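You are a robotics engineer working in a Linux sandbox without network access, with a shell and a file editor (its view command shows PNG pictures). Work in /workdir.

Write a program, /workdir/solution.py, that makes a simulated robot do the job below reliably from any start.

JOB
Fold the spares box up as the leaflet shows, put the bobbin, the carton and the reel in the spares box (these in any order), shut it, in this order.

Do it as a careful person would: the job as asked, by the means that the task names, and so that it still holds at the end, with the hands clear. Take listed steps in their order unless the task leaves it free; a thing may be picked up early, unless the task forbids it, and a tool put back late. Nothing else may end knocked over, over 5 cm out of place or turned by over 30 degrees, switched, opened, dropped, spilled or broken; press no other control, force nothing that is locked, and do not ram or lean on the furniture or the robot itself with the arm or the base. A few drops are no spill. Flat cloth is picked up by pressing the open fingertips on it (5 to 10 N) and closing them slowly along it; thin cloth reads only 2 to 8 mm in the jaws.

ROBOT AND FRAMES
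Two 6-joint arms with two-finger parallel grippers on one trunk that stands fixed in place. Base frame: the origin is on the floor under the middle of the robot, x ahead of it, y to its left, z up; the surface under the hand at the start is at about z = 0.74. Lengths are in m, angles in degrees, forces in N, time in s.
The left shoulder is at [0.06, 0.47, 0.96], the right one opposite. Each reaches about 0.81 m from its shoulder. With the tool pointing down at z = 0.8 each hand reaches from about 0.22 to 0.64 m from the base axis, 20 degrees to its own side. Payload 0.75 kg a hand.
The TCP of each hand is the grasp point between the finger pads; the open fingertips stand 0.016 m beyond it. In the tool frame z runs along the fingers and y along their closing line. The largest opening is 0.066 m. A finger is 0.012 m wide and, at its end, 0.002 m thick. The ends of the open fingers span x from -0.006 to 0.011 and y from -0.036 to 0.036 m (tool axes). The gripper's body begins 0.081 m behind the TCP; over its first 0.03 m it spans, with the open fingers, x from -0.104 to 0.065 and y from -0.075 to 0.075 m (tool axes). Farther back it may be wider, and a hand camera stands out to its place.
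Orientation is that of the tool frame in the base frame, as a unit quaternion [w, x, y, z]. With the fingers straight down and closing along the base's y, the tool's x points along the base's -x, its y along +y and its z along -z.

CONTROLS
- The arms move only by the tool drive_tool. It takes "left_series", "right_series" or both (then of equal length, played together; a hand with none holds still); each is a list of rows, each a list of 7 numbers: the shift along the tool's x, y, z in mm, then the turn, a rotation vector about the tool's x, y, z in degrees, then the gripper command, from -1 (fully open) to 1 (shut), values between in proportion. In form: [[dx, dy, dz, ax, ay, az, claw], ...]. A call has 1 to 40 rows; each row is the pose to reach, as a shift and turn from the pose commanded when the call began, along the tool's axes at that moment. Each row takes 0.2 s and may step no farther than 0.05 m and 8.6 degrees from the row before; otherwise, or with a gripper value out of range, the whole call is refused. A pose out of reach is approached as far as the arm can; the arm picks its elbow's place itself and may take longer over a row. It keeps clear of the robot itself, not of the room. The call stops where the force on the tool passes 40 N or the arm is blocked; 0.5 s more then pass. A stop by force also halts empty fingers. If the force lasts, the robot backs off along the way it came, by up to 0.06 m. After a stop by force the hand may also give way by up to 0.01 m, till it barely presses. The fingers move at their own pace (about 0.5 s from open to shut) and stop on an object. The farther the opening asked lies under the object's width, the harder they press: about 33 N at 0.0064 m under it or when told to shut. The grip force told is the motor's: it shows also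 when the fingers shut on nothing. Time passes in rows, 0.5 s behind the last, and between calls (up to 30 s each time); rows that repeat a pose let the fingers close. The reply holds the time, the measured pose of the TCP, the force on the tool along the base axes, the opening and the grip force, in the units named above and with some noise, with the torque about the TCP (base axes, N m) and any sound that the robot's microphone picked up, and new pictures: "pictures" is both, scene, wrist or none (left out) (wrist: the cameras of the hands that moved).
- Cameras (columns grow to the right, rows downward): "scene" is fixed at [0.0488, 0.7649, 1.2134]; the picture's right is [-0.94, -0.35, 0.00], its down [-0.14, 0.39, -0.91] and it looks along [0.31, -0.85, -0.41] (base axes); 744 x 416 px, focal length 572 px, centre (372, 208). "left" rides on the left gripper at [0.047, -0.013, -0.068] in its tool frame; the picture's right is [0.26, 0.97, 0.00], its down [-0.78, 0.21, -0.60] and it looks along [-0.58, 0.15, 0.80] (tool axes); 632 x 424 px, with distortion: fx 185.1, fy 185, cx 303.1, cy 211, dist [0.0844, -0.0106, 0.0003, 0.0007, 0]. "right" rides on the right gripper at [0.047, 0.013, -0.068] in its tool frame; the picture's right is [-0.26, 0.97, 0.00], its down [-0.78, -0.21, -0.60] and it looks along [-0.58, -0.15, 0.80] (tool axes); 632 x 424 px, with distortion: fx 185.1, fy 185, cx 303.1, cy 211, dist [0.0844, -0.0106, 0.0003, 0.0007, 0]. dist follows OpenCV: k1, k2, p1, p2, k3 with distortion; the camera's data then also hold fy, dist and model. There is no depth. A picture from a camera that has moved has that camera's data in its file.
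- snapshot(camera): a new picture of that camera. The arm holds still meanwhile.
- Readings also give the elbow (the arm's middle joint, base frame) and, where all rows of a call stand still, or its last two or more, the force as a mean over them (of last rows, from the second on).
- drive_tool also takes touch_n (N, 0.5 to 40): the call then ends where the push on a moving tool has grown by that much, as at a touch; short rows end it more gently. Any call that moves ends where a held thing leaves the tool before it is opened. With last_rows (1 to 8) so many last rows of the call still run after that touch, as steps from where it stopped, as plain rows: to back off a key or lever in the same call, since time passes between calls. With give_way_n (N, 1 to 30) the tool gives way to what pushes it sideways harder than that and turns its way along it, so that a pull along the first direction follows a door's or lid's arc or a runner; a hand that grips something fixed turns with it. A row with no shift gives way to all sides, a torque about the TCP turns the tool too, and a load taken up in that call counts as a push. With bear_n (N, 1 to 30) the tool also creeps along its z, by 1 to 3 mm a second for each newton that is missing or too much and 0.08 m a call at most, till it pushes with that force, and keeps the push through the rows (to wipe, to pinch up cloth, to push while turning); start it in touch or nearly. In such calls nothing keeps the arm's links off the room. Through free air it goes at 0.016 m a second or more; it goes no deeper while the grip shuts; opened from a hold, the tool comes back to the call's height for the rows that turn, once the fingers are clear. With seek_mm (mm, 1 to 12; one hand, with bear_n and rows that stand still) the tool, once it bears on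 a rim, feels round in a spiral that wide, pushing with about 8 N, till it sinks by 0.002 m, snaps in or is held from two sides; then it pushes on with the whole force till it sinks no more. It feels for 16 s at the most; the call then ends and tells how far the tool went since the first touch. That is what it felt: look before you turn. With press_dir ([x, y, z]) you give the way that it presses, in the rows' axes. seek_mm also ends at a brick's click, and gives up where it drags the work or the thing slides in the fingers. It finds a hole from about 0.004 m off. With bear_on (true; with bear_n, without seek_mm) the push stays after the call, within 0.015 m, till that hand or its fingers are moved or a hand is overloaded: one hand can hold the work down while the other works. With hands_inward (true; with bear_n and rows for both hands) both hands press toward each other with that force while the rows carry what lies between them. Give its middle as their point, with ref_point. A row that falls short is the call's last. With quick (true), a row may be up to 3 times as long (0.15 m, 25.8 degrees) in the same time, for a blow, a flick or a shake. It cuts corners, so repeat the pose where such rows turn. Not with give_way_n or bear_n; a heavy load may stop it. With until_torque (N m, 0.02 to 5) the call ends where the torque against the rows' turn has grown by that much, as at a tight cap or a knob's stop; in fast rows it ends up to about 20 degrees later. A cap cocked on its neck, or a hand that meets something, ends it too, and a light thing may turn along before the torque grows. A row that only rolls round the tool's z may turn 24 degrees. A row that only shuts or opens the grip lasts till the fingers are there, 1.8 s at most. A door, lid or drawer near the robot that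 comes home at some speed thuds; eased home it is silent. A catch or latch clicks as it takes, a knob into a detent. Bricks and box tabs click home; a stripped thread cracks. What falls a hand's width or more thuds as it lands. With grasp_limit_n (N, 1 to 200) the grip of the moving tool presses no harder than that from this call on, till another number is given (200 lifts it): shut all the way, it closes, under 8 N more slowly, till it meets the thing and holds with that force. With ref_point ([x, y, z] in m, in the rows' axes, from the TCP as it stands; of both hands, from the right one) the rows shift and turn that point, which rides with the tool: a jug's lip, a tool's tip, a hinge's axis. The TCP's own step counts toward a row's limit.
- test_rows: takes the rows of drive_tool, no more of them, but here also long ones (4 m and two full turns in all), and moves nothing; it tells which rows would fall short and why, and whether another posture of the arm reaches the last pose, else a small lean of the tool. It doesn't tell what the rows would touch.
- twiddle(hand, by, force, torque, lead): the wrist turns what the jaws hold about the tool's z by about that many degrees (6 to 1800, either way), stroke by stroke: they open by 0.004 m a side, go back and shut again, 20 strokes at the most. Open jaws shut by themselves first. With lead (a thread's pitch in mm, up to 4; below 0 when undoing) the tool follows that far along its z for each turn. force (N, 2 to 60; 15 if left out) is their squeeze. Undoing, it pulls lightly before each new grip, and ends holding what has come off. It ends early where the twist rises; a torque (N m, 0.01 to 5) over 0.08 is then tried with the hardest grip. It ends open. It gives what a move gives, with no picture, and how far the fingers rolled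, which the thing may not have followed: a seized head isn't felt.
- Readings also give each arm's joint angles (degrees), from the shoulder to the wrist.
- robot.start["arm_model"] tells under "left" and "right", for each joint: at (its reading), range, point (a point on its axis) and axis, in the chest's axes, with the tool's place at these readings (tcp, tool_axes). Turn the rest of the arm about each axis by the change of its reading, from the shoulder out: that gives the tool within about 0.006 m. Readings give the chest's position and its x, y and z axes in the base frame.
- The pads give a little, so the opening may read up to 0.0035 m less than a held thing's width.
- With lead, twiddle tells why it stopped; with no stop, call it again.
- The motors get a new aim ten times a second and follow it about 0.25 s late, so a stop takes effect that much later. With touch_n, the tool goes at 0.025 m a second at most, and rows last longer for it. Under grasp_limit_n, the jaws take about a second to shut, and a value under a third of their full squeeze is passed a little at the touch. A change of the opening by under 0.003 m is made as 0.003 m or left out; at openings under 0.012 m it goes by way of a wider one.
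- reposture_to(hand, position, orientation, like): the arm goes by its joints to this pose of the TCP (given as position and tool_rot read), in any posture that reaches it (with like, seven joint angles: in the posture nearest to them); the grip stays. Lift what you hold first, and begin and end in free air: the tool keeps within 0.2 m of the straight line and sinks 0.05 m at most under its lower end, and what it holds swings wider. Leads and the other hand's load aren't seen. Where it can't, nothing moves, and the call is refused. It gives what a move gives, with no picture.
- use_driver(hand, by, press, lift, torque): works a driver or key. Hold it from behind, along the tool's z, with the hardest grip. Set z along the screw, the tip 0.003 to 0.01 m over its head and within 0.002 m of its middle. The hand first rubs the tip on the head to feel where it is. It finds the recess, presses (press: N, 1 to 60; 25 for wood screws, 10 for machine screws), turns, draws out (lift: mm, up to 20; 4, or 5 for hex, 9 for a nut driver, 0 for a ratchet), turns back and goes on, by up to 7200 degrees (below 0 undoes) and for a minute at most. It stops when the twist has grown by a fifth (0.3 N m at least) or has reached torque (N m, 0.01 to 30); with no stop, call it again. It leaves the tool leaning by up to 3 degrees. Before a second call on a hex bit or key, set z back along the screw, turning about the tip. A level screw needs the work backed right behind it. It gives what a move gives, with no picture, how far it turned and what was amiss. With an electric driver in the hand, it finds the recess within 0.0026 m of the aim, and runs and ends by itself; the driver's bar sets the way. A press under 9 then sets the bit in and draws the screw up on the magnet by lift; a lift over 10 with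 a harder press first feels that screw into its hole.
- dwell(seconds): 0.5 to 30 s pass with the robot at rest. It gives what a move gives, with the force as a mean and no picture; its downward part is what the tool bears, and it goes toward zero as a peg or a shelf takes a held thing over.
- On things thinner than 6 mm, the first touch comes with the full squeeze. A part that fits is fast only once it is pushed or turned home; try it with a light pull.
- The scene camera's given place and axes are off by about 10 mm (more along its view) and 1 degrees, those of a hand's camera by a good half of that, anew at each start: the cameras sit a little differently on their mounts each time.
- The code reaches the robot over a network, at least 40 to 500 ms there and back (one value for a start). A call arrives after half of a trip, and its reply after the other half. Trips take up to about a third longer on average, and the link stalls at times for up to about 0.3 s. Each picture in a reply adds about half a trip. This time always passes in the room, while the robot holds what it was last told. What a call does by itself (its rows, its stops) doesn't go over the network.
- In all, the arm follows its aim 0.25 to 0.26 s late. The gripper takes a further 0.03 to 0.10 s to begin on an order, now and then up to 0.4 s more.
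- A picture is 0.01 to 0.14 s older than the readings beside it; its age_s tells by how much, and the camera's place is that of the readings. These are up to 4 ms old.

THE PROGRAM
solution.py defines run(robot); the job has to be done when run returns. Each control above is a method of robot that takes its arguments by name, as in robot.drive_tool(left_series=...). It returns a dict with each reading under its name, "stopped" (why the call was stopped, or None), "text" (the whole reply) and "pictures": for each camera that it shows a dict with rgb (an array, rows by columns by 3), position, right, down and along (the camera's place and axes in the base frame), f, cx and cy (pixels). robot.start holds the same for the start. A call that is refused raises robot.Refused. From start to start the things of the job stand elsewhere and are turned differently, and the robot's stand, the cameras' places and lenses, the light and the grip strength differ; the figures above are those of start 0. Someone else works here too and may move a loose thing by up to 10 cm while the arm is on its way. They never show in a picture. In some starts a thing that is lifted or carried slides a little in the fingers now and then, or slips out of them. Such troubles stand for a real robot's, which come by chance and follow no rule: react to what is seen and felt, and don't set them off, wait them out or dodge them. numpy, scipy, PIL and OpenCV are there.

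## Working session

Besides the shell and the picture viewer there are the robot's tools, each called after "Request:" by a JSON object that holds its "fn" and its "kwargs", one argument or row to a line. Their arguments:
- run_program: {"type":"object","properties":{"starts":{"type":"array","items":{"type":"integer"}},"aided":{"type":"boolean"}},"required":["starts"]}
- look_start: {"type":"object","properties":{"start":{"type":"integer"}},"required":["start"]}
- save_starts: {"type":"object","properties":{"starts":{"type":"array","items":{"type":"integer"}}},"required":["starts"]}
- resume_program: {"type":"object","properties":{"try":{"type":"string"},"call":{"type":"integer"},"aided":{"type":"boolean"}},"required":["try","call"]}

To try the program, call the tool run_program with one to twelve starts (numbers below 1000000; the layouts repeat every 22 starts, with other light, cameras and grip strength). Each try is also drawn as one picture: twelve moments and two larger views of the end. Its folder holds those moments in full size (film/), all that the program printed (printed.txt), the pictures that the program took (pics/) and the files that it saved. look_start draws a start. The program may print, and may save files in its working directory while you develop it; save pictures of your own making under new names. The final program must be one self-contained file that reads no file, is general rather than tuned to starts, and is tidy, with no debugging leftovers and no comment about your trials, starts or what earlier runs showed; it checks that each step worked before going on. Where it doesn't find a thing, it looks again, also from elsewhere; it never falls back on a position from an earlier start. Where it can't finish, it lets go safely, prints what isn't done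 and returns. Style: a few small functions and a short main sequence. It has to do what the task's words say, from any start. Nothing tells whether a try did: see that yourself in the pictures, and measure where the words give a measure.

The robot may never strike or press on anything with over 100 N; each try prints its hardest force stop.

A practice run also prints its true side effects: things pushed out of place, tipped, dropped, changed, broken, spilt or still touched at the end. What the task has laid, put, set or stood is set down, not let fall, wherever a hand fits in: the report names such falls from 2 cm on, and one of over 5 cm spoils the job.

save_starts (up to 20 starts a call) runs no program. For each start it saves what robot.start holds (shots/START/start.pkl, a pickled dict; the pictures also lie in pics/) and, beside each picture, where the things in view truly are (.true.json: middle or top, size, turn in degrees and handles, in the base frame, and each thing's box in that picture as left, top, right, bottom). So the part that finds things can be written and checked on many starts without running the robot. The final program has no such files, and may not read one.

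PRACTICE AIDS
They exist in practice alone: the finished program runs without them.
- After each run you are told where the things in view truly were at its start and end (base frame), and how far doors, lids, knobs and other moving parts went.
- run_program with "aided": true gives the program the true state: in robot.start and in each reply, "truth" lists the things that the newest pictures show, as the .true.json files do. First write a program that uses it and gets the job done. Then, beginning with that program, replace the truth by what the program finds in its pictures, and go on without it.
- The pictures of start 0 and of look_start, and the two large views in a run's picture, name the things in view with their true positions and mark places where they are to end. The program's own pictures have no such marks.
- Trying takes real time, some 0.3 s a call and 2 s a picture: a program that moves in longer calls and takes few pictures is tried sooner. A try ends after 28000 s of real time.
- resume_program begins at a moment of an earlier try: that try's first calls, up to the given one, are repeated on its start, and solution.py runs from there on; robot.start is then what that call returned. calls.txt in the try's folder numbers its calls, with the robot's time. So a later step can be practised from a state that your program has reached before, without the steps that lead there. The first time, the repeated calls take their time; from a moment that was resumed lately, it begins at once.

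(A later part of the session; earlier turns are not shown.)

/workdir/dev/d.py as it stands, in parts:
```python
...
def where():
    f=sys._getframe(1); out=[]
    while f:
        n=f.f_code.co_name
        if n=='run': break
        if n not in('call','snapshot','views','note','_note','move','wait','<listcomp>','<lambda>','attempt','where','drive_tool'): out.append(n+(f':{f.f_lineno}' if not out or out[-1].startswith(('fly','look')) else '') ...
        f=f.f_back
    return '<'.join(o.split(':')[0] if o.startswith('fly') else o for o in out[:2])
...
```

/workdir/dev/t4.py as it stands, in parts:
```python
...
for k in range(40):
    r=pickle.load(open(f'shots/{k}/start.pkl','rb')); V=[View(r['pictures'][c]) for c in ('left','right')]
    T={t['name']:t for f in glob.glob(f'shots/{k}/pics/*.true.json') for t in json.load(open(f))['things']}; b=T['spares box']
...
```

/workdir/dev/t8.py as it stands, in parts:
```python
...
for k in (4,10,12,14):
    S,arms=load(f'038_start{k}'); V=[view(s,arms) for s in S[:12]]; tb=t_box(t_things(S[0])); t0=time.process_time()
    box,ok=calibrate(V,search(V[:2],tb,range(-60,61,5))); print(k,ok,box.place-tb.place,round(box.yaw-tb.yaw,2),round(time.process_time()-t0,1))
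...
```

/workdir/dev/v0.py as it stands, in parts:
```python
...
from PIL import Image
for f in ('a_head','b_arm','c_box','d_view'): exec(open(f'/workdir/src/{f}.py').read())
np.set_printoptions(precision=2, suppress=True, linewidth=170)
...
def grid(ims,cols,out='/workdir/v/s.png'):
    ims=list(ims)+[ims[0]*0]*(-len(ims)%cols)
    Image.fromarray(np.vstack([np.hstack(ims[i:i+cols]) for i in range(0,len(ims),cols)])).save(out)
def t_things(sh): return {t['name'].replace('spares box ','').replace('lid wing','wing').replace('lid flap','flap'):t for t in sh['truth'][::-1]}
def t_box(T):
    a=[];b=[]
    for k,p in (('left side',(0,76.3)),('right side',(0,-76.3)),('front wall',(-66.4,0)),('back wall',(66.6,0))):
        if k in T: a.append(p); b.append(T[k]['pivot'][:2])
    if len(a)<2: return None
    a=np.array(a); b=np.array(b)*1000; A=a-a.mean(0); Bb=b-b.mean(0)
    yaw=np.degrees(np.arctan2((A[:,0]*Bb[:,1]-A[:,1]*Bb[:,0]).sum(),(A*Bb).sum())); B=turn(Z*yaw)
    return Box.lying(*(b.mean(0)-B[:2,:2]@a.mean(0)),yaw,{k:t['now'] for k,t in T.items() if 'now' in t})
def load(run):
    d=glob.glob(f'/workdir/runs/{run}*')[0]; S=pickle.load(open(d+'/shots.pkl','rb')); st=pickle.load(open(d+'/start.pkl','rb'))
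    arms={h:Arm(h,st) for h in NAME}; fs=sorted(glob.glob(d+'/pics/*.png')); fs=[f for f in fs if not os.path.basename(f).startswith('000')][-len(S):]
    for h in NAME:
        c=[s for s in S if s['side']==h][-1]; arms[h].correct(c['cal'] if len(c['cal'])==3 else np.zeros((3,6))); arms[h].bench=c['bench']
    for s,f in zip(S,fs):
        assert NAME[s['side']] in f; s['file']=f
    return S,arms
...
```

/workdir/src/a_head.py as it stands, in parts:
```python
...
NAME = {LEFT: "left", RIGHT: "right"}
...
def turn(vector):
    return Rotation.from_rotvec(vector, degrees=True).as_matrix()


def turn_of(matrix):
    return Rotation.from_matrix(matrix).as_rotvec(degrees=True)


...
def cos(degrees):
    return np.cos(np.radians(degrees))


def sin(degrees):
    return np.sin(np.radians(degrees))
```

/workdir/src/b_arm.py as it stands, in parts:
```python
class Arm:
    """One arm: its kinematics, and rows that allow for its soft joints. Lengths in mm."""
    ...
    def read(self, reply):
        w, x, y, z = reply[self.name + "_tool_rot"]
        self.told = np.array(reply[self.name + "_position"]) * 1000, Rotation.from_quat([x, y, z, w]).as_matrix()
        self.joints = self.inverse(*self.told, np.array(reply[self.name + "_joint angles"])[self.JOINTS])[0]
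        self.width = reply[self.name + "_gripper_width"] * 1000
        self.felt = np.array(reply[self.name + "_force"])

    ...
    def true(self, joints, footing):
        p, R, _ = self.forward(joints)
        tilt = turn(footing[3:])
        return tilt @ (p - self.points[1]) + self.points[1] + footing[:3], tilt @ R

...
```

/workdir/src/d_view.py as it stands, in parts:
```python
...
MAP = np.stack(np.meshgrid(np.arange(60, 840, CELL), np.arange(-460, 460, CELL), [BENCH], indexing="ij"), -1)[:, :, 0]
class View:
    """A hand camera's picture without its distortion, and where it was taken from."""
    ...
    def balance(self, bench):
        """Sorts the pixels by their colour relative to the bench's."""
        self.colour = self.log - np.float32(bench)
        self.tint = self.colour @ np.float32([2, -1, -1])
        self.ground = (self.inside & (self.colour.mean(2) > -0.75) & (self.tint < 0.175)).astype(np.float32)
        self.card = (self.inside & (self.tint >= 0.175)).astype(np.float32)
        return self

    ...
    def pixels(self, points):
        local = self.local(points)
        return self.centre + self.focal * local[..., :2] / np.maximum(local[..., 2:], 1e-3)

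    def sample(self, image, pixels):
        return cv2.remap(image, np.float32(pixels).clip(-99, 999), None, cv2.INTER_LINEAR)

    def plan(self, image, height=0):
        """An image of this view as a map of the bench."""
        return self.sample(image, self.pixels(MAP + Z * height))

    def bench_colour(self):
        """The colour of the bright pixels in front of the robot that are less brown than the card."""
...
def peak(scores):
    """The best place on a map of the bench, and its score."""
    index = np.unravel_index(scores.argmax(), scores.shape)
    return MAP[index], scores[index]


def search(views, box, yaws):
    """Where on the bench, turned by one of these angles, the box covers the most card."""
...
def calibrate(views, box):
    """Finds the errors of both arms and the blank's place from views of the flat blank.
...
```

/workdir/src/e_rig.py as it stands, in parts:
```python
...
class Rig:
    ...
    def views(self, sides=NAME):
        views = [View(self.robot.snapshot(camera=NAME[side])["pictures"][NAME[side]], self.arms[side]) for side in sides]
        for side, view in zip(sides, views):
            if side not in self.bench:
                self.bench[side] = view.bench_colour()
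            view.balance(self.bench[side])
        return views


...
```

View /workdir/v/s.png

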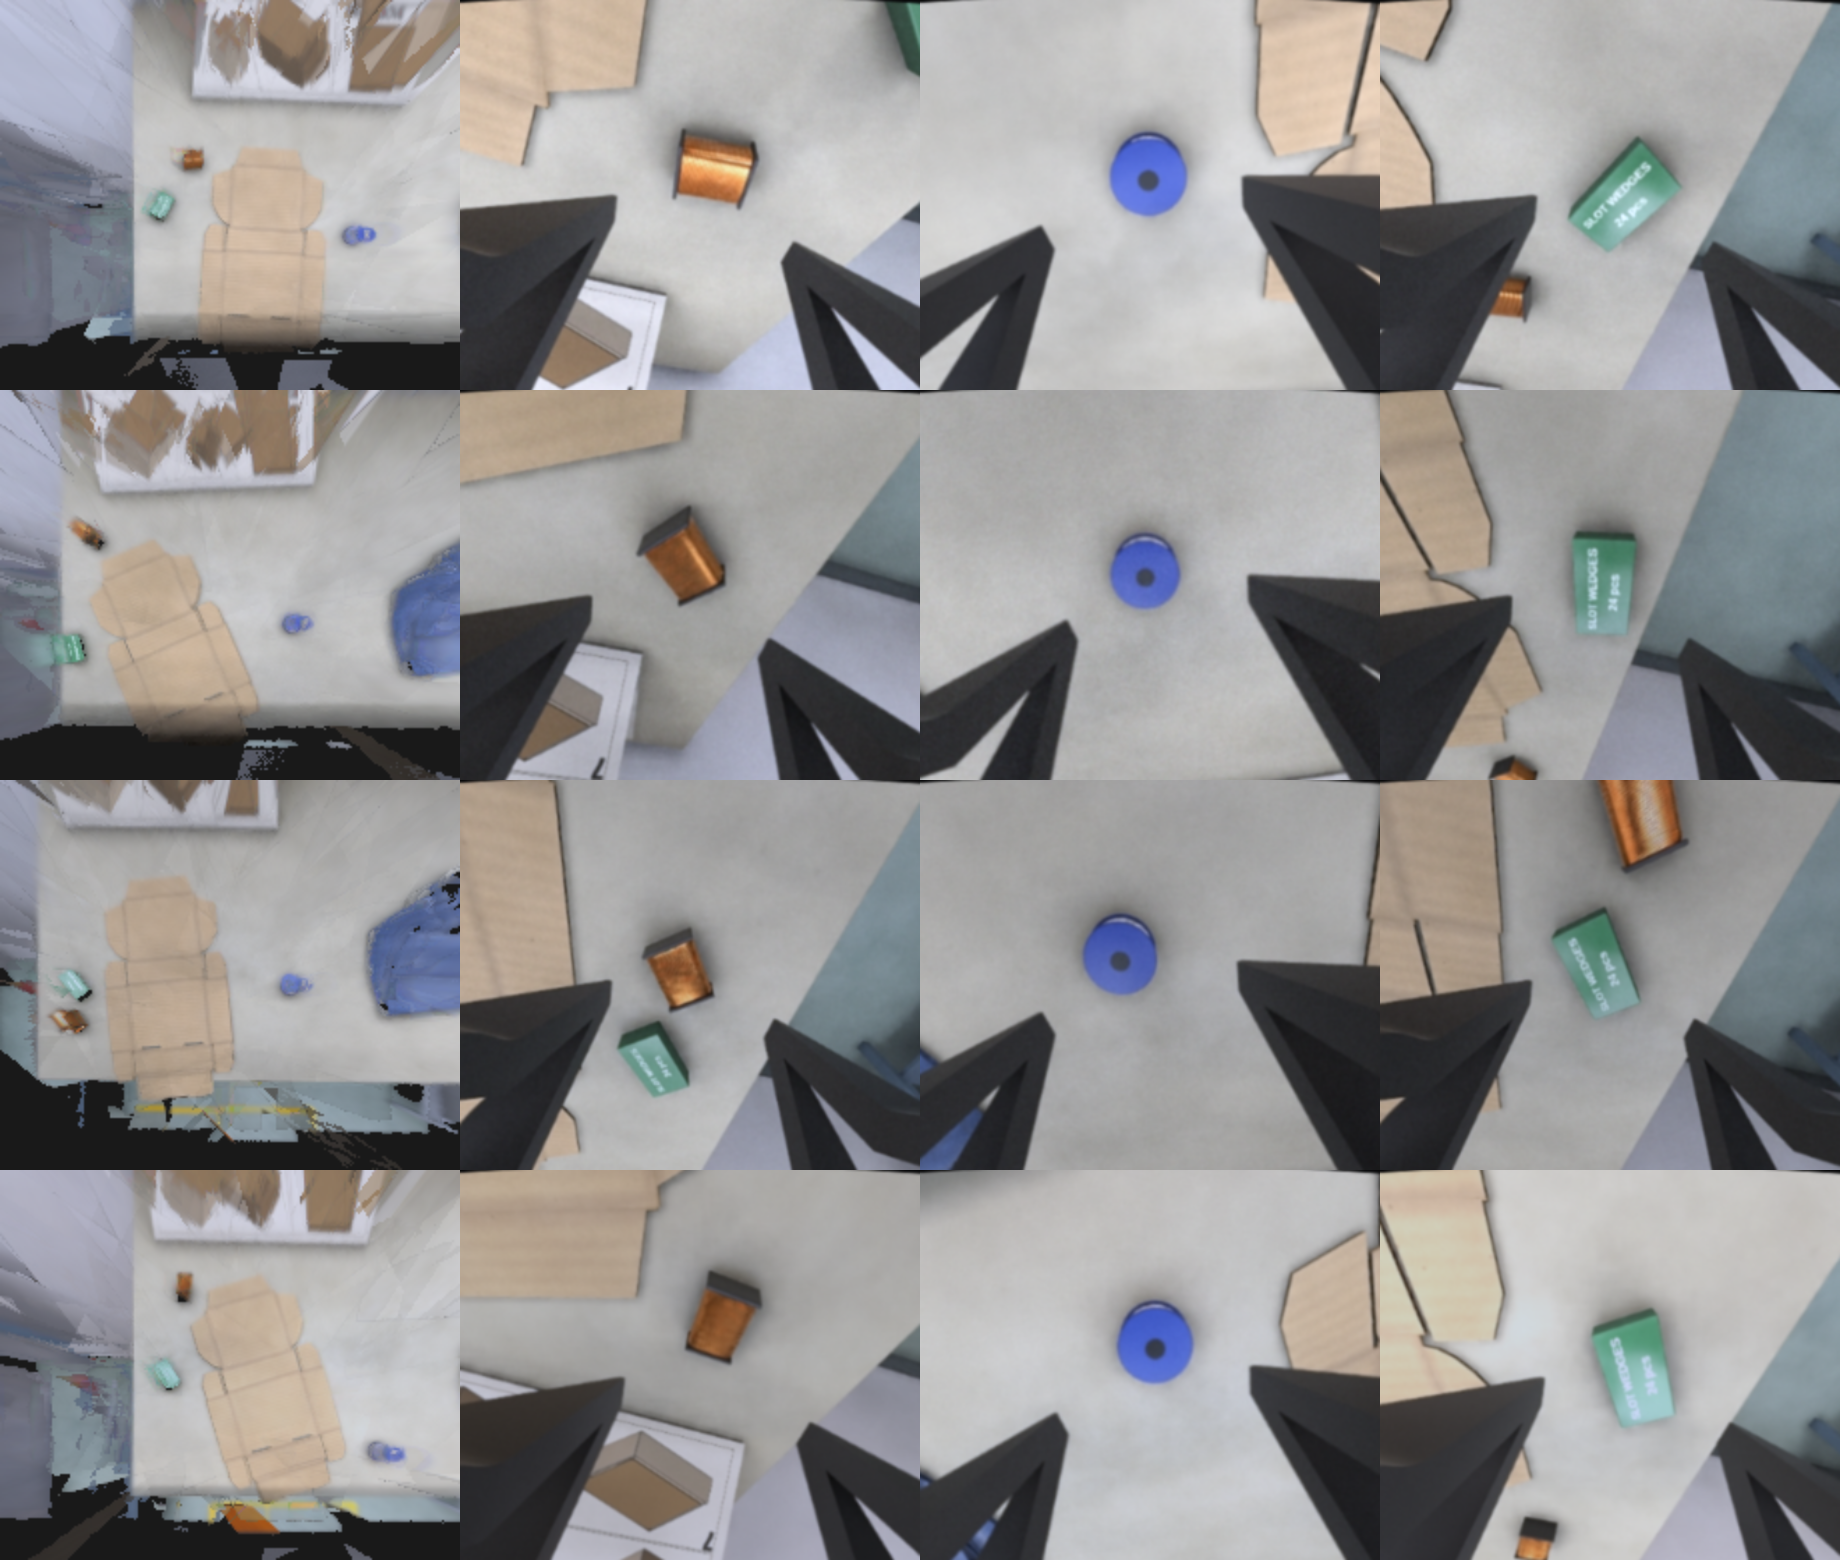

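```bash
cd /workdir && cat > dev/t9.py <<'E'
exec(open('dev/v0.py').read())
from scipy.spatial import cKDTree
def items(k):
    T={t['name']:t for f in glob.glob(f'shots/{k}/pics/*.true.json') for t in json.load(open(f))['things']}; P=[]
    for n in ('bobbin','carton','reel'):
        t=T[n]; c=np.array(t['centre'])*1000; a=np.linspace(0,360,24,endpoint=False); d=np.c_[cos(a),sin(a),0*a]
        if n=='reel': q=d*18
        else: h=np.array(t['size'][:2])*500; q=(d/np.abs(d[:,:2]/h).max(1)[:,None])@turn(Z*t['yaw']).T
        P.append(c+q)
    b=T['spares box']; return np.vstack(P),(b['centre'][0]*1000,b['centre'][1]*1000,b['yaw']+90)
def gap(P,x,y,yaw,rects):
    L=(P-[x,y,0])@turn(Z*yaw); out=[]
    for u0,u1,v0,v1 in rects:
        du=np.maximum(u0-L[:,0],L[:,0]-u1); dv=np.maximum(v0-L[:,1],L[:,1]-v1)
        out.append(np.where((du>0)&(dv>0),np.hypot(du,dv),np.maximum(du,dv)).min())
    return np.array(out)
FLAT=[(-122,116,-121,121),(140,220,-109,109),(-164,272,-72,72)]
def stage1(P,*p):
    return min(gap(P,*p,FLAT).min(),*(gap(P,*p,[(u-12,u+12,*sorted((s*121,s*163))) for u in (-35,-18,0,18,35)]).max() for s in (1,-1)))
def stage3(P,*p):
    return min(gap(P,*p,[(-68,68,-100,100),(140,220,-109,109),(-68,300,-72,72)]).min(),*(gap(P,*p,[(u-12,u+12,*sorted((s*109,s*150))) for u in (165,185,205)]).max() for s in (1,-1)))
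def stage2(P,*p):
    s=1 if p[1]>0 else -1
    return gap(P,*p,[(-68,68,-110,110),(140,220,-109,109),(-164,272,-77,77),(-142,-118,*sorted((0,s*150)))]).min()
for k in range(22):
    P,p0=items(k); out=f'{k:2d} {np.round(p0)}'
    for name,f,xs in (('1',stage1,(310,320,330)),('3',stage3,(255,265,275)),('2',stage2,(355,365))):
        for yaws in ((0,),(-10,-5,0,5,10)):
            c,p=max((min(f(P,x,y,a),12)-abs(y)*.05-abs(a)*.15,(x,y,a)) for x in xs for y in range(-70,71,5) for a in yaws); out+=f' |{name} {p} {f(P,*p):.0f}'
            if name=='1' and len(yaws)==1: out+=' path %.0f'%min(gap(P,*q,FLAT).min() for q in np.linspace(p0,p,12))
    print(out)
E
python3 dev/t9.py
```

```text
 0 [295.  66. -30.] |1 (330, 0, 0) 59 path 43 |1 (330, 0, 0) 59 |3 (275, 0, 0) 36 |3 (275, 0, 0) 36 |2 (365, 0, 0) 52 |2 (365, 0, 0) 52
 1 [328. -18. -19.] |1 (330, -30, 0) 16 path 16 |1 (310, -10, -5) 12 |3 (255, 0, 0) 20 |3 (255, 0, 0) 20 |2 (365, -30, 0) 16 |2 (365, -10, -5) 12
 2 [360.  13.   1.] |1 (330, 0, 0) 27 path 33 |1 (330, 0, 0) 27 |3 (275, 0, 0) 55 |3 (275, 0, 0) 55 |2 (365, 0, 0) 44 |2 (365, 0, 0) 44
 3 [345.  43. -18.] |1 (330, 0, 0) 19 path 19 |1 (330, 0, 0) 19 |3 (275, 0, 0) 13 |3 (275, 0, 0) 13 |2 (365, 0, 0) 30 |2 (365, 0, 0) 30
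 4 [265. -68.  -4.] |1 (330, -70, 0) 12 path 12 |1 (330, -70, 0) 12 |3 (255, -55, 0) 13 |3 (255, -20, -5) 11 |2 (365, -70, 0) 13 |2 (365, -70, 0) 13
 5 [301.  76. -20.] |1 (330, 10, 0) 13 path 13 |1 (330, 10, 0) 13 |3 (275, 0, 0) 16 |3 (275, 0, 0) 16 |2 (365, 0, 0) 14 |2 (365, 0, 0) 14
 6 [280.  -4.  11.] |1 (330, 0, 0) 32 path 32 |1 (330, 0, 0) 32 |3 (275, 0, 0) 33 |3 (275, 0, 0) 33 |2 (365, 0, 0) 32 |2 (365, 0, 0) 32
 7 [332.  46. -31.] |1 (330, 0, 0) 36 path 59 |1 (330, 0, 0) 36 |3 (275, 0, 0) 89 |3 (275, 0, 0) 89 |2 (365, 0, 0) 80 |2 (365, 0, 0) 80
 8 [314. -32.  12.] |1 (330, 0, 0) 18 path 18 |1 (330, 0, 0) 18 |3 (275, -10, 0) 13 |3 (275, -10, 0) 13 |2 (365, 0, 0) 31 |2 (365, 0, 0) 31
 9 [320. -61. -15.] |1 (310, -70, 0) -1 path -1 |1 (330, -55, -10) 13 |3 (275, -50, 0) 12 |3 (275, -15, -10) 14 |2 (365, -70, 0) -5 |2 (365, -60, -10) 12
10 [263.  95.  24.] |1 (330, 30, 0) 14 path 14 |1 (330, 30, 0) 14 |3 (275, 0, 0) 16 |3 (275, 0, 0) 16 |2 (365, 20, 0) 15 |2 (365, 20, 0) 15
11 [362. -86. -16.] |1 (330, -30, 0) 14 path 14 |1 (330, -30, 0) 14 |3 (275, -20, 0) 14 |3 (275, -5, -5) 13 |2 (365, -20, 0) 15 |2 (365, -20, 0) 15
12 [367. 123.   6.] |1 (330, 35, 0) 13 path 13 |1 (330, 35, 0) 13 |3 (275, 25, 0) 15 |3 (275, 25, 0) 15 |2 (365, 25, 0) 14 |2 (365, 25, 0) 14
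13 [355. -84.  -6.] |1 (330, -30, 0) 15 path 15 |1 (330, -30, 0) 15 |3 (275, -45, 0) 12 |3 (275, -10, -10) 12 |2 (355, -15, 0) 12 |2 (355, -15, 0) 12
14 [351. -92.  17.] |1 (330, -45, 0) 17 path 16 |1 (330, -45, 0) 17 |3 (275, -30, 0) 12 |3 (275, -10, -5) 12 |2 (365, -50, 0) 13 |2 (355, -30, -5) 12
15 [371. -88.  25.] |1 (330, -60, 0) 14 path 6 |1 (330, -60, 0) 14 |3 (275, -50, 0) 16 |3 (275, -15, -10) 13 |2 (365, -50, 0) 15 |2 (365, -50, 0) 15
16 [339. -63.   4.] |1 (330, -65, 0) 12 path 12 |1 (330, -65, 0) 12 |3 (255, -45, 0) 13 |3 (255, -45, 0) 13 |2 (365, -45, 0) 14 |2 (365, -30, -5) 13
17 [317. -60.  -5.] |1 (330, -70, 0) 14 path 14 |1 (330, -35, -10) 13 |3 (275, -35, 0) 16 |3 (275, -10, -5) 13 |2 (365, -70, 0) 14 |2 (365, -55, -5) 13
18 [280.   2.   7.] |1 (330, 10, 0) 14 path 13 |1 (330, 10, 0) 14 |3 (275, 0, 0) 29 |3 (275, 0, 0) 29 |2 (365, 0, 0) 15 |2 (365, 0, 0) 15
19 [382.  25.  21.] |1 (330, 0, 0) 49 path 4 |1 (330, 0, 0) 49 |3 (275, 0, 0) 71 |3 (275, 0, 0) 71 |2 (365, 0, 0) 60 |2 (365, 0, 0) 60
20 [359.  26. -11.] |1 (330, 0, 0) 36 path 29 |1 (330, 0, 0) 36 |3 (265, 0, 0) 12 |3 (265, 0, 0) 12 |2 (365, 0, 0) 41 |2 (365, 0, 0) 41
21 [381.  55. -12.] |1 (320, 5, 0) 15 path 15 |1 (320, 5, 0) 15 |3 (275, 0, 0) 31 |3 (275, 0, 0) 31 |2 (365, 0, 0) 21 |2 (365, 0, 0) 21
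```

```bash
cd /workdir && cat > src/d_z_things.py <<'E'
SIZES = {"carton": (52, 30, 17), "bobbin": (36, 28, 18), "reel": (36, 36, 18)}


class Block:
    """A cuboid, for keeping clear of things."""

    def __init__(self, place, axes, low, high):
        self.place, self.axes, self.low, self.high = np.array(place, float), axes, np.array(low, float), np.array(high, float)

    def distance(self, points):
        local = (points - self.place) @ self.axes
        beyond = np.maximum(self.low - local, local - self.high)
        return np.linalg.norm(np.maximum(beyond, 0), axis=-1) + np.minimum(beyond.max(-1), 0)


def item_points(name, shrink=0):
    """Points round an item's sides, with the origin under its middle."""
    length, width, height = SIZES[name]
    around = np.arange(0, 360, 15)
    ring = np.c_[cos(around), sin(around)]
    if name != "reel":
        ring /= np.abs(ring).max(1)[:, None]
    ring *= length / 2 - shrink, width / 2 - shrink
    return np.vstack([np.c_[ring, np.full(len(ring), z)] for z in (height - shrink, height / 2, 2 * shrink)])


def item_colour(view, name):
    """The pixels that have an item's colour: green, copper or blue."""
    red, green, blue = np.moveaxis(view.colour, 2, 0)
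    own = {"carton": (green - red > 0.17) & (green - blue > -0.06), "bobbin": view.tint > 0.8,
           "reel": (blue - red > 0.5) & (blue - green > 0.4)}[name]
    return np.float32(own & view.inside & (view.colour.max(2) > -1.3))


def find_item(views, name):
    """Where an item lies (place and axes), or None. It is a small patch of its colour that stands alone."""
    masks = [item_colour(view, name) for view in views]
    plains = [(view.ground + view.card) * (1 - mask) for view, mask in zip(views, masks)]
    votes, others = (sum(view.plan(image, 12) for view, image in zip(views, images)) for images in (masks, plains))
    share = votes / (votes + others + 0.2)
    middle, inner, outer = (cv2.boxFilter(share, -1, (n, n), normalize=False) for n in (5, 19, 27))
    place, score = peak(middle / 25 - (outer - inner) / 90)
    if score < 0.25:
        return None
    points, yaw = item_points(name, 2), 0
    for reach, swing in ((14, 82), (4, 10)):
        shifts = np.linspace(-reach, reach, 9)
        places = place + np.array([(x, y, 0) for x in shifts for y in shifts])
        yaws = yaw + np.linspace(-swing, swing, 13)
        cloud = (places[:, None, None] + np.einsum("aij,pj->api", turn(yaws[:, None] * Z), points)).reshape(-1, len(points), 3)
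        scores = sum(view.sample(cv2.GaussianBlur(mask - plain, (0, 0), 1.5), view.pixels(cloud)).mean(1)
                     for view, mask, plain in zip(views, masks, plains))
        place, yaw = places[scores.argmax() // len(yaws)], yaws[scores.argmax() % len(yaws)]
    return place, turn(Z * yaw)


def find_leaflet(views):
    """How far ahead the leaflet's foot stands: where the bench turns paper white."""
    white = sum(view.plan(view.ground * (view.tint < -0.08)) for view in views)
    seen = sum(view.plan(view.ground + view.card) for view in views)
    rows = (white > seen / 2)[:, np.abs(MAP[0, :, 1]) < 120].mean(1) > 0.5
    return MAP[rows & (MAP[:, 0, 0] > 500), 0, 0].min(initial=MAP[-1, 0, 0])
E
sed -i "s/for f in ('a_head','b_arm','c_box','d_view'):/for f in ('a_head','b_arm','c_box','d_view','d_z_things'):/" dev/v0.py
cat > dev/t10.py <<'E'
exec(open('dev/v0.py').read())
def rep(f,t,off):
    if f is None: return 'None'
    return f"{(f[0][:2]-off-np.array(t['centre'][:2])*1000).round(1)} {(turn_of(f[1])[2]-t['yaw']+90)%180-90:.0f}"
for k in (4,10,12,14):
    S,arms=load(f'038_start{k}'); V=[view(s,arms) for s in S[:12]]; tb=t_box(t_things(S[0])); T={}
    for s in S: T.update(t_things(s))
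    box,ok=calibrate(V,search(V[:2],tb,range(-60,61,5))); off=(box.place-tb.place)[:2]; print(k,'leaf',find_leaflet(V))
    for n,s in zip(('bobbin','reel','carton'),S[12:]):
        t0=time.process_time(); f=find_item(V,n); print('  ',n,rep(f,T[n],off),round(time.process_time()-t0,2),'| hover',rep(find_item([view(s,arms)],n),T[n],off),'| pair',rep(find_item(V[:2],n),T[n],off))
ims=[]
for k in range(40):
    r=pickle.load(open(f'shots/{k}/start.pkl','rb')); out=''
    for h,c in NAME.items():
        v=View(r['pictures'][c],Arm(h,r)); v.balance(v.bench_colour()); T={t['name']:t for t in json.load(open(f'shots/{k}/pics/000_{c}.true.json'))['things']}
        for n in SIZES:
            f=find_item([v],n)
            if n in T and f is None: out+=f' {c}:{n} missed'
            if f is not None and (n not in T or np.linalg.norm(f[0][:2]-np.array(T[n]['centre'][:2])*1000)>60): out+=f' {c}:{n} false {f[0][:2].round()}'
        ims.append(cv2.resize(np.uint8(np.dstack([item_colour(v,n) for n in ('bobbin','carton','reel')])*200+55*v.ground[...,None]),None,fx=.25,fy=.25,interpolation=cv2.INTER_AREA))
    if out: print(k,out)
grid(ims,10)
E
python3 dev/t10.py
```

```text
4 leaf 836.0
   bobbin [ 1.7 -1.5] 79 0.36 | hover [1.7 3.5] 0 | pair [-0.3 -1. ] 19
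   reel [ 1.2 -2. ] -17 0.34 | hover [-0.3  0. ] 9 | pair [-0.3 -2.5] 29
   carton [-1.3  1. ] 0 0.35 | hover [-0.8  2. ] 0 | pair [-1.3  1. ] 2
10 leaf 836.0
   bobbin [5.2 2. ] -4 0.31 | hover [-1.3 -1.5] 1 | pair [17.7 13. ] -14
   reel [-0.3 -0.5] -60 0.33 | hover [-0.3 -0.5] -21 | pair [-0.3 -0. ] 25
   carton [0.7 1. ] 6 0.29 | hover [ 0.2 -0. ] 1 | pair [ 0.7 -0. ] 1
12 leaf 836.0
   bobbin [ 0.9 -0.1] -6 0.31 | hover [-0.1 -0.1] 1 | pair [-0.1 -0.6] -3
   reel [ 0.9 -2.1] -86 0.33 | hover [-1.6 -2.6] 75 | pair [-0.1 -1.1] -39
   carton [ 1.4 -0.1] 1 0.34 | hover [0.9 0.9] -0 | pair [ 0.4 -0.6] 1
14 leaf 836.0
   bobbin [ 5.3 -1.7] 12 0.3 | hover [-0.2 -1.2] -1 | pair [2.3 2.8] -8
   reel [-3.7 -4.2] 84 0.34 | hover [-0.7 -0.2] -69 | pair [-2.7 -4.7] 73
   carton [ 0.3 -0.7] 2 0.33 | hover [-0.2 -0.2] 0 | pair [ 0.8 -1.2] 0
0  left:reel missed right:bobbin missed right:reel missed
1  left:reel missed right:carton missed
2  left:reel missed right:bobbin missed
3  right:carton missed
4  right:bobbin missed
5  left:reel missed right:bobbin missed
6  left:reel missed
7  left:reel missed right:carton missed
8  left:reel missed right:bobbin missed
9  left:reel missed
10  right:bobbin missed
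11  left:reel missed right:bobbin missed
12  left:reel missed right:carton false [388. 370.] right:bobbin false [320. 382.]
13  left:reel missed
14  left:reel missed right:carton missed right:reel missed
15  left:reel missed
17  right:carton missed
18  left:reel missed
19  left:reel missed right:bobbin missed
20  left:reel missed right:carton missed
21  left:bobbin missed left:reel missed right:carton missed right:bobbin missed
22  left:reel missed
23  right:bobbin missed
24  left:bobbin missed left:reel missed right:bobbin missed
25  right:carton missed
26  left:reel missed
27  left:reel missed right:carton missed right:bobbin missed
28  left:reel missed
29  left:reel missed
30  left:reel missed right:bobbin missed
31  left:reel missed right:bobbin missed right:reel missed
32  left:reel missed right:bobbin missed
33  right:carton missed
34  left:reel missed right:carton false [400. 370.] right:bobbin missed
35  left:reel missed
36  left:reel missed right:bobbin missed
37  left:reel missed
```

View /workdir/v/s.png

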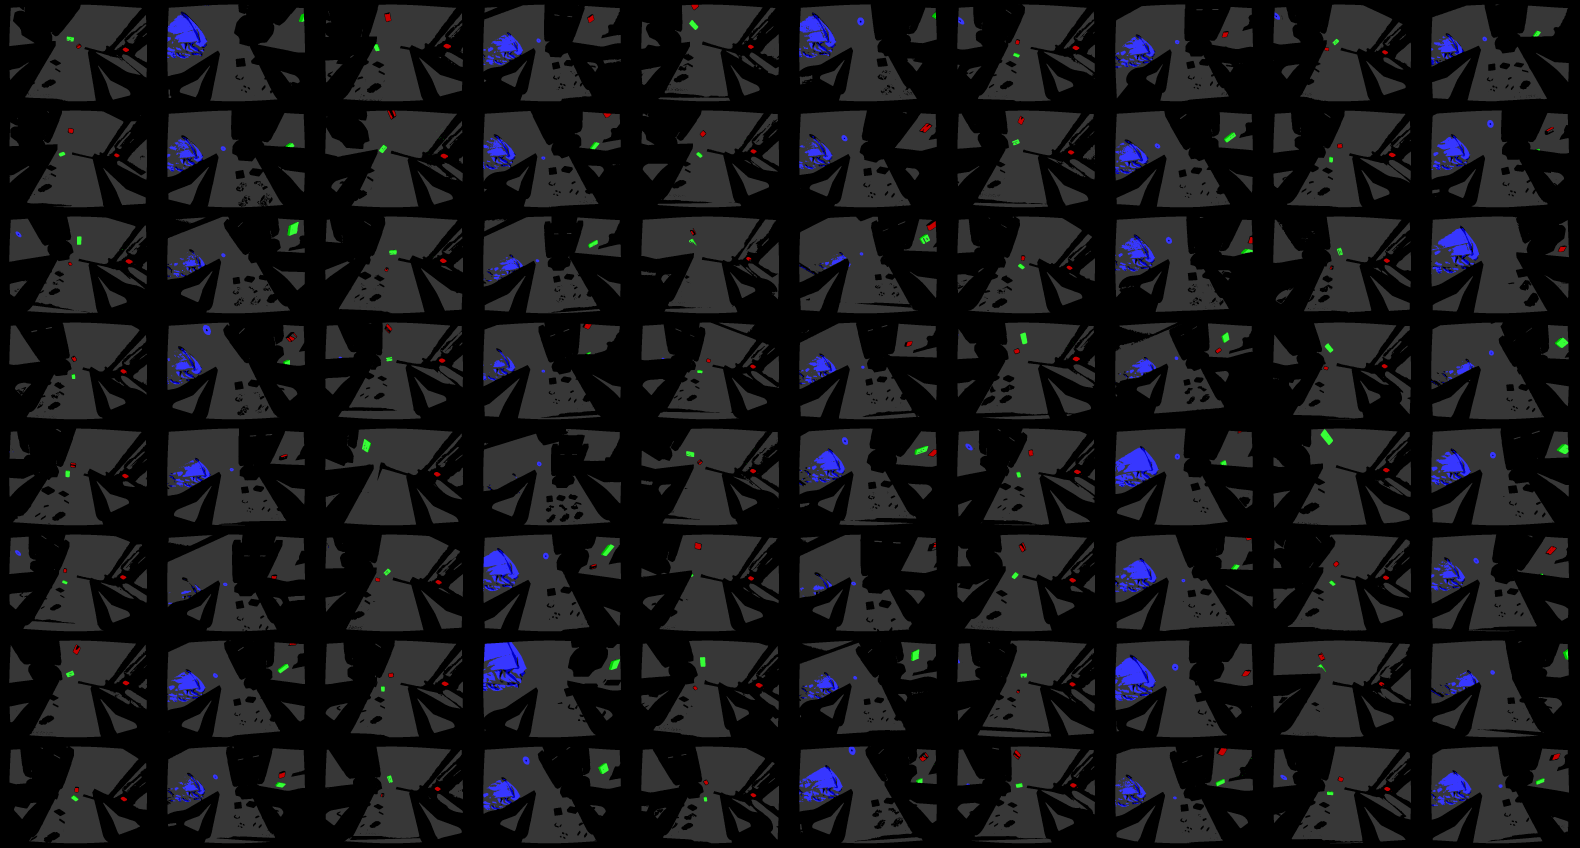

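```bash
cd /workdir && ls && cat b && for f in src/a_head.py src/b_arm.py src/c_box.py; do echo "#### $f"; cat $f; done
```

```text
b
dev
last
mk
pics
runs
sheet.py
shots
solution.py
src
start0
v
#!/bin/bash
cd /workdir; python3 - "$@" <<'P'
import sys,glob,ast
fs=sorted(glob.glob('src/*.py'))+sys.argv[1:]
s='\n\n\n'.join(open(f).read().strip('\n') for f in fs)+'\n'; ast.parse(s); open('solution.py','w').write(s)
P
#### src/a_head.py
import re

import cv2
import numpy as np
from scipy.optimize import least_squares
from scipy.spatial.transform import Rotation

X, Y, Z = np.eye(3)
LEFT, RIGHT = 1, -1
NAME = {LEFT: "left", RIGHT: "right"}
BENCH = 740.0
WIDE = 66.0


class Trouble(Exception):
    """A step did not work and cannot be put right."""


def turn(vector):
    return Rotation.from_rotvec(vector, degrees=True).as_matrix()


def turn_of(matrix):
    return Rotation.from_matrix(matrix).as_rotvec(degrees=True)


def unit(vector):
    return np.asarray(vector, float) / np.linalg.norm(vector)


def cos(degrees):
    return np.cos(np.radians(degrees))


def sin(degrees):
    return np.sin(np.radians(degrees))


#### src/b_arm.py
class Arm:
    """One arm: its kinematics, and rows that allow for its soft joints. Lengths in mm."""

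    JOINTS = [0, 1, 3, 4, 5, 6]
    LAG = np.array([0.2, 1.0, 0.55, 0.35, 0.25, 0.35])
    SAG = np.array([0, 0.35, 0, 0, 0.2, 0])
    STIFFNESS = np.array([170, 250, 390, 70, 170, 15.0]) * 1000

    def __init__(self, side, start):
        self.name = NAME[side]
        model, chest = start["arm_model"][self.name], np.array(start["chest position"])
        self.zero = np.array(model["at"])[self.JOINTS]
        self.range = np.array(model["range"])[self.JOINTS]
        self.points = (np.array(model["point"])[self.JOINTS] + chest) * 1000
        self.axes = np.array([unit(a) for a in np.array(model["axis"])[self.JOINTS]])
        self.tcp = (np.array(model["tcp"]) + chest) * 1000
        self.frame = turn(turn_of(np.array(model["tool_axes"]).T))
        self.errors = self.offsets, self.footing, self.mount = np.zeros((3, 6))
        self.heading = np.zeros(6)
        self.gap = WIDE
        self.read(start)
        self.resync()

    def forward(self, joints):
        """Place, axes and Jacobian of the tool."""
        R, t, points, axes = np.eye(3), np.zeros(3), [], []
        for point, axis, step in zip(self.points, self.axes, turn(self.axes * (joints - self.zero)[:, None])):
            points.append(R @ point + t)
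            axes.append(R @ axis)
            R, t = R @ step, R @ (point - step @ point) + t
        p = R @ self.tcp + t
        return p, R @ self.frame, np.vstack([np.cross(axes, p - points).T, np.transpose(axes)])

    def inverse(self, p, R, joints):
        """Joint angles near the given ones for this pose, and whether they reach it."""
        joints, weight = np.array(joints, float), np.repeat([1, 200], 3)
        for _ in range(40):
            here, axes, J = self.forward(joints)
            miss = np.r_[p - here, np.radians(turn_of(R @ axes.T))] * weight
            if np.abs(miss).max() < 0.02:
                break
            J = J * weight[:, None]
            step = np.degrees(np.linalg.solve(J.T @ J + np.eye(6), J.T @ miss))
            joints += step * min(1, 15 / np.abs(step).max())
        free = np.all(joints > self.range[:, 0] + 3) and np.all(joints < self.range[:, 1] - 3)
        return joints, np.abs(miss).max() < 0.3 and free and joints[2] > 25

    def read(self, reply):
        w, x, y, z = reply[self.name + "_tool_rot"]
        self.told = np.array(reply[self.name + "_position"]) * 1000, Rotation.from_quat([x, y, z, w]).as_matrix()
        self.joints = self.inverse(*self.told, np.array(reply[self.name + "_joint angles"])[self.JOINTS])[0]
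        self.width = reply[self.name + "_gripper_width"] * 1000
        self.felt = np.array(reply[self.name + "_force"])

    def resync(self):
        """Takes the measured pose as the commanded one, as the robot does after a stop."""
        self.command, self.aim, self.force = self.told, self.joints + self.offsets, np.zeros(3)

    def correct(self, errors):
        """Takes over how far the joints, the arm's footing and the camera's mount are off."""
        self.aim = self.aim + errors[0] - self.offsets
        self.errors = self.offsets, self.footing, self.mount = errors

    def true(self, joints, footing):
        p, R, _ = self.forward(joints)
        tilt = turn(footing[3:])
        return tilt @ (p - self.points[1]) + self.points[1] + footing[:3], tilt @ R

    def pose(self):
        return self.true(self.joints + self.offsets, self.footing)

    def aimed(self):
        return self.true(self.aim, self.footing)

    def posture(self, p, R):
        """The natural joint angles for a pose."""
        wrist = p - 200 * R[:, 2] - self.points[1]
        for roll in (0, -110, 110):
            joints = self.inverse(p, R, [np.degrees(np.arctan2(wrist[1], wrist[0])), 30, 80, 0, 70, roll])[0]
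            joints[3:] = (joints[3:] + 180) % 360 - 180
            if joints[4] < 0:
                joints[3:] = (joints[3:] * [1, -1, 1] + [0, 180, 0]) % 360 - 180
            joints, ok = self.inverse(p, R, joints)
            if ok:
                return joints
        print('IK! posture', self.name, joints.round()); return joints

    def steps(self, p, R, count, pace, swing):
        """Joint angles along a straight line to a pose, or along a swing of the joints."""
        here, axes, _ = self.forward(self.aim)
        angle = turn_of(axes.T @ R)
        if swing:
            goal = self.posture(p, R)
            probe = [self.forward(joints)[:2] for joints in np.linspace(self.aim, goal, 9)]
            count = max(count, *(8 * max(np.linalg.norm(b[0] - a[0]) / 40, np.linalg.norm(turn_of(a[1].T @ b[1])) / 7.3)
                                 for a, b in zip(probe, probe[1:])))
            return np.linspace(self.aim, goal, int(np.ceil(count)) + 1)[1:]
        count = max(count, np.linalg.norm(p - here) / pace, np.linalg.norm(angle) / 7)
        steps = [self.aim]
        for share in np.linspace(0, 1, int(np.ceil(count - 1e-3)) + 1)[1:]:
            joints, ok = self.inverse(here + (p - here) * share, axes @ turn(angle * share), steps[-1])
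            if not ok:
                print('IK!', self.name, joints.round())
            steps.append(joints)
        return steps[1:]

    def plan(self, path, pace, swing):
        """Commanded poses and gaps that take the true tool through waypoints (place, axes, gap, force)."""
        commands, level = [], turn(-self.footing[3:])
        for p, R, gap, force in path:
            p, R = level @ (p - self.points[1] - self.footing[:3]) + self.points[1], level @ R
            steps = self.steps(p, R, max(np.linalg.norm(force - self.force) / 6, abs(gap - self.gap) / 20, 1), pace, swing)
            for done, joints in enumerate(steps, 1):
                share = done / len(steps)
                self.heading = np.clip(self.heading + (joints - self.aim) / 0.3, -1, 1)
                self.aim = joints
                torque = self.forward(joints)[2][:3].T @ (self.force + (force - self.force) * share)
                lead = self.LAG * self.heading - self.SAG + np.degrees(torque / self.STIFFNESS)
                place, axes, _ = self.forward(joints - self.offsets + lead)
                before = commands[-1] if commands else self.command
                shift, angle = place - before[0], turn_of(before[1].T @ axes)
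                parts = int(max(np.linalg.norm(shift) / 49, np.linalg.norm(angle) / 8.5)) + 1
                for part in np.arange(1, parts + 1) / parts:
                    commands.append((before[0] + shift * part, before[1] @ turn(angle * part), self.gap + (gap - self.gap) * share))
            self.gap, self.force = gap, force
        return commands

    def rows(self, commands):
        p0, R0 = self.command
        self.command = commands[-1][:2]
        return [np.r_[R0.T @ (p - p0), turn_of(R0.T @ R), np.clip(1 - 2 * gap / WIDE, -1, 1)].tolist() for p, R, gap in commands]


#### src/c_box.py
def blank():
    """The panels of the flat blank: parent, direction from the hinge and outline, which begins on the hinge.

    The box's own frame has its origin in the middle of the floor, u toward the lid and v to the left.
    """
    def whole(*half):
        return [*half, *((u, -v) for u, v in half[::-1])]

    table = {
        "floor": (None, X, whole((-66.4, 76.3), (66.6, 76.3))),
        "front wall": ("floor", -X, whole((-66.4, 77.5), (-112, 77.5))),
        "wall top": ("front wall", -X, whole((-112, 73.5), (-118.5, 73.5))),
        "inner wall": ("wall top", -X, whole((-118.5, 73.4), (-161.2, 70.6))),
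        "back wall": ("floor", X, whole((66.6, 76.4), (112, 76.4))),
        "lid": ("back wall", X, whole((112, 72.6), (235, 72.6))),
        "flap": ("lid", X, whole((235, 67.7), (271.7, 55.4))),
    }
    for s, name in NAME.items():
        for part, parent, out, outline in (
                (" side", "floor", Y, [(-63.2, 76.3), (63.2, 76.3), (63.2, 121.3), (-63.2, 121.3)]),
                (" front ear", name + " side", -X, [(-63.2, 79.9), (-121.9, 79.7), (-121.9, 109.2), (-102, 119.3), (-63.2, 119.3)]),
                (" back ear", name + " side", X, [(63.2, 79.9), (115.6, 79.9), (115.6, 109.6), (95.3, 119.6), (63.2, 119.6)]),
                (" wing", "lid", Y, [(117.8, 72), (119.3, 79), (125, 87.9), (138.3, 98.6), (158.2, 109), (213.9, 109), (228.4, 72)]),
                (" tab", "inner wall", -X, [(-161.2, 25.5), (-164.2, 26), (-164.2, 59.8), (-161.2, 60.2)])):
            table[name + part] = parent, out * [1, s, 1], [(u, s * v) for u, v in outline]
    return table


class Panel:
    """A panel's hinge, and points along both rims of its board."""

    def __init__(self, parent, out, outline):
        self.parent, self.axis, self.pivot = parent, np.cross(out, Z), np.array([*outline[0], 1.5])
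        corners = np.array(outline, float)
        rim = np.vstack([np.linspace(a, b, int(np.linalg.norm(b - a) / 10) + 1, endpoint=False)
                         for a, b in zip(corners, np.roll(corners, -1, 0))])
        self.points = np.vstack([np.c_[rim, np.full(len(rim), z)] for z in (0.0, 3.0)])


PANELS = {name: Panel(*entry) for name, entry in blank().items()}
HINGES = [name for name in PANELS if name != "floor" and "tab" not in name]


class Box:
    """Where the box lies, and how far each of its creases is folded."""

    def __init__(self, place, axes, angles):
        self.place, self.axes, self.angles = np.array(place, float), axes, dict(angles)

    @staticmethod
    def lying(x, y, yaw, angles=()):
        return Box([x, y, BENCH], turn(Z * yaw), angles)

    @property
    def yaw(self):
        return turn_of(self.axes)[2]

    def folded(self, angles):
        return Box(self.place, self.axes, {**self.angles, **angles})

    def changed(self, step):
        """The box after a shift, a turn and a change of each hinge's angle."""
        angles = {name: self.angles.get(name, 0) + change for name, change in zip(HINGES, step[6:])}
        return Box(self.place + step[:3], turn(step[3:6]) @ self.axes, angles)

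    def frames(self):
        frames = {None: (self.axes, self.place)}
        folds = turn([panel.axis * self.angles.get(name, 0) for name, panel in PANELS.items()])
        for (name, panel), fold in zip(PANELS.items(), folds):
            R, t = frames[panel.parent]
            frames[name] = R @ fold, t + R @ (panel.pivot - fold @ panel.pivot)
        return frames

    def solids(self):
        frames = self.frames()
        return {name: panel.points @ frames[name][0].T + frames[name][1] for name, panel in PANELS.items()}

    def motions(self, name, points, frames):
        """How points of a panel move with each number of a step."""
        motions = np.zeros((len(points), 6 + len(HINGES), 3))
        motions[:, :3] = np.eye(3)
        motions[:, 3:6] = np.radians(np.cross(np.eye(3), (points - self.place)[:, None]))
        while name:
            panel, (R, t) = PANELS[name], frames[name]
            if name in HINGES:
                motions[:, 6 + HINGES.index(name)] = np.radians(np.cross(R @ panel.axis, points - R @ panel.pivot - t))
            name = panel.parent
        return motions
```

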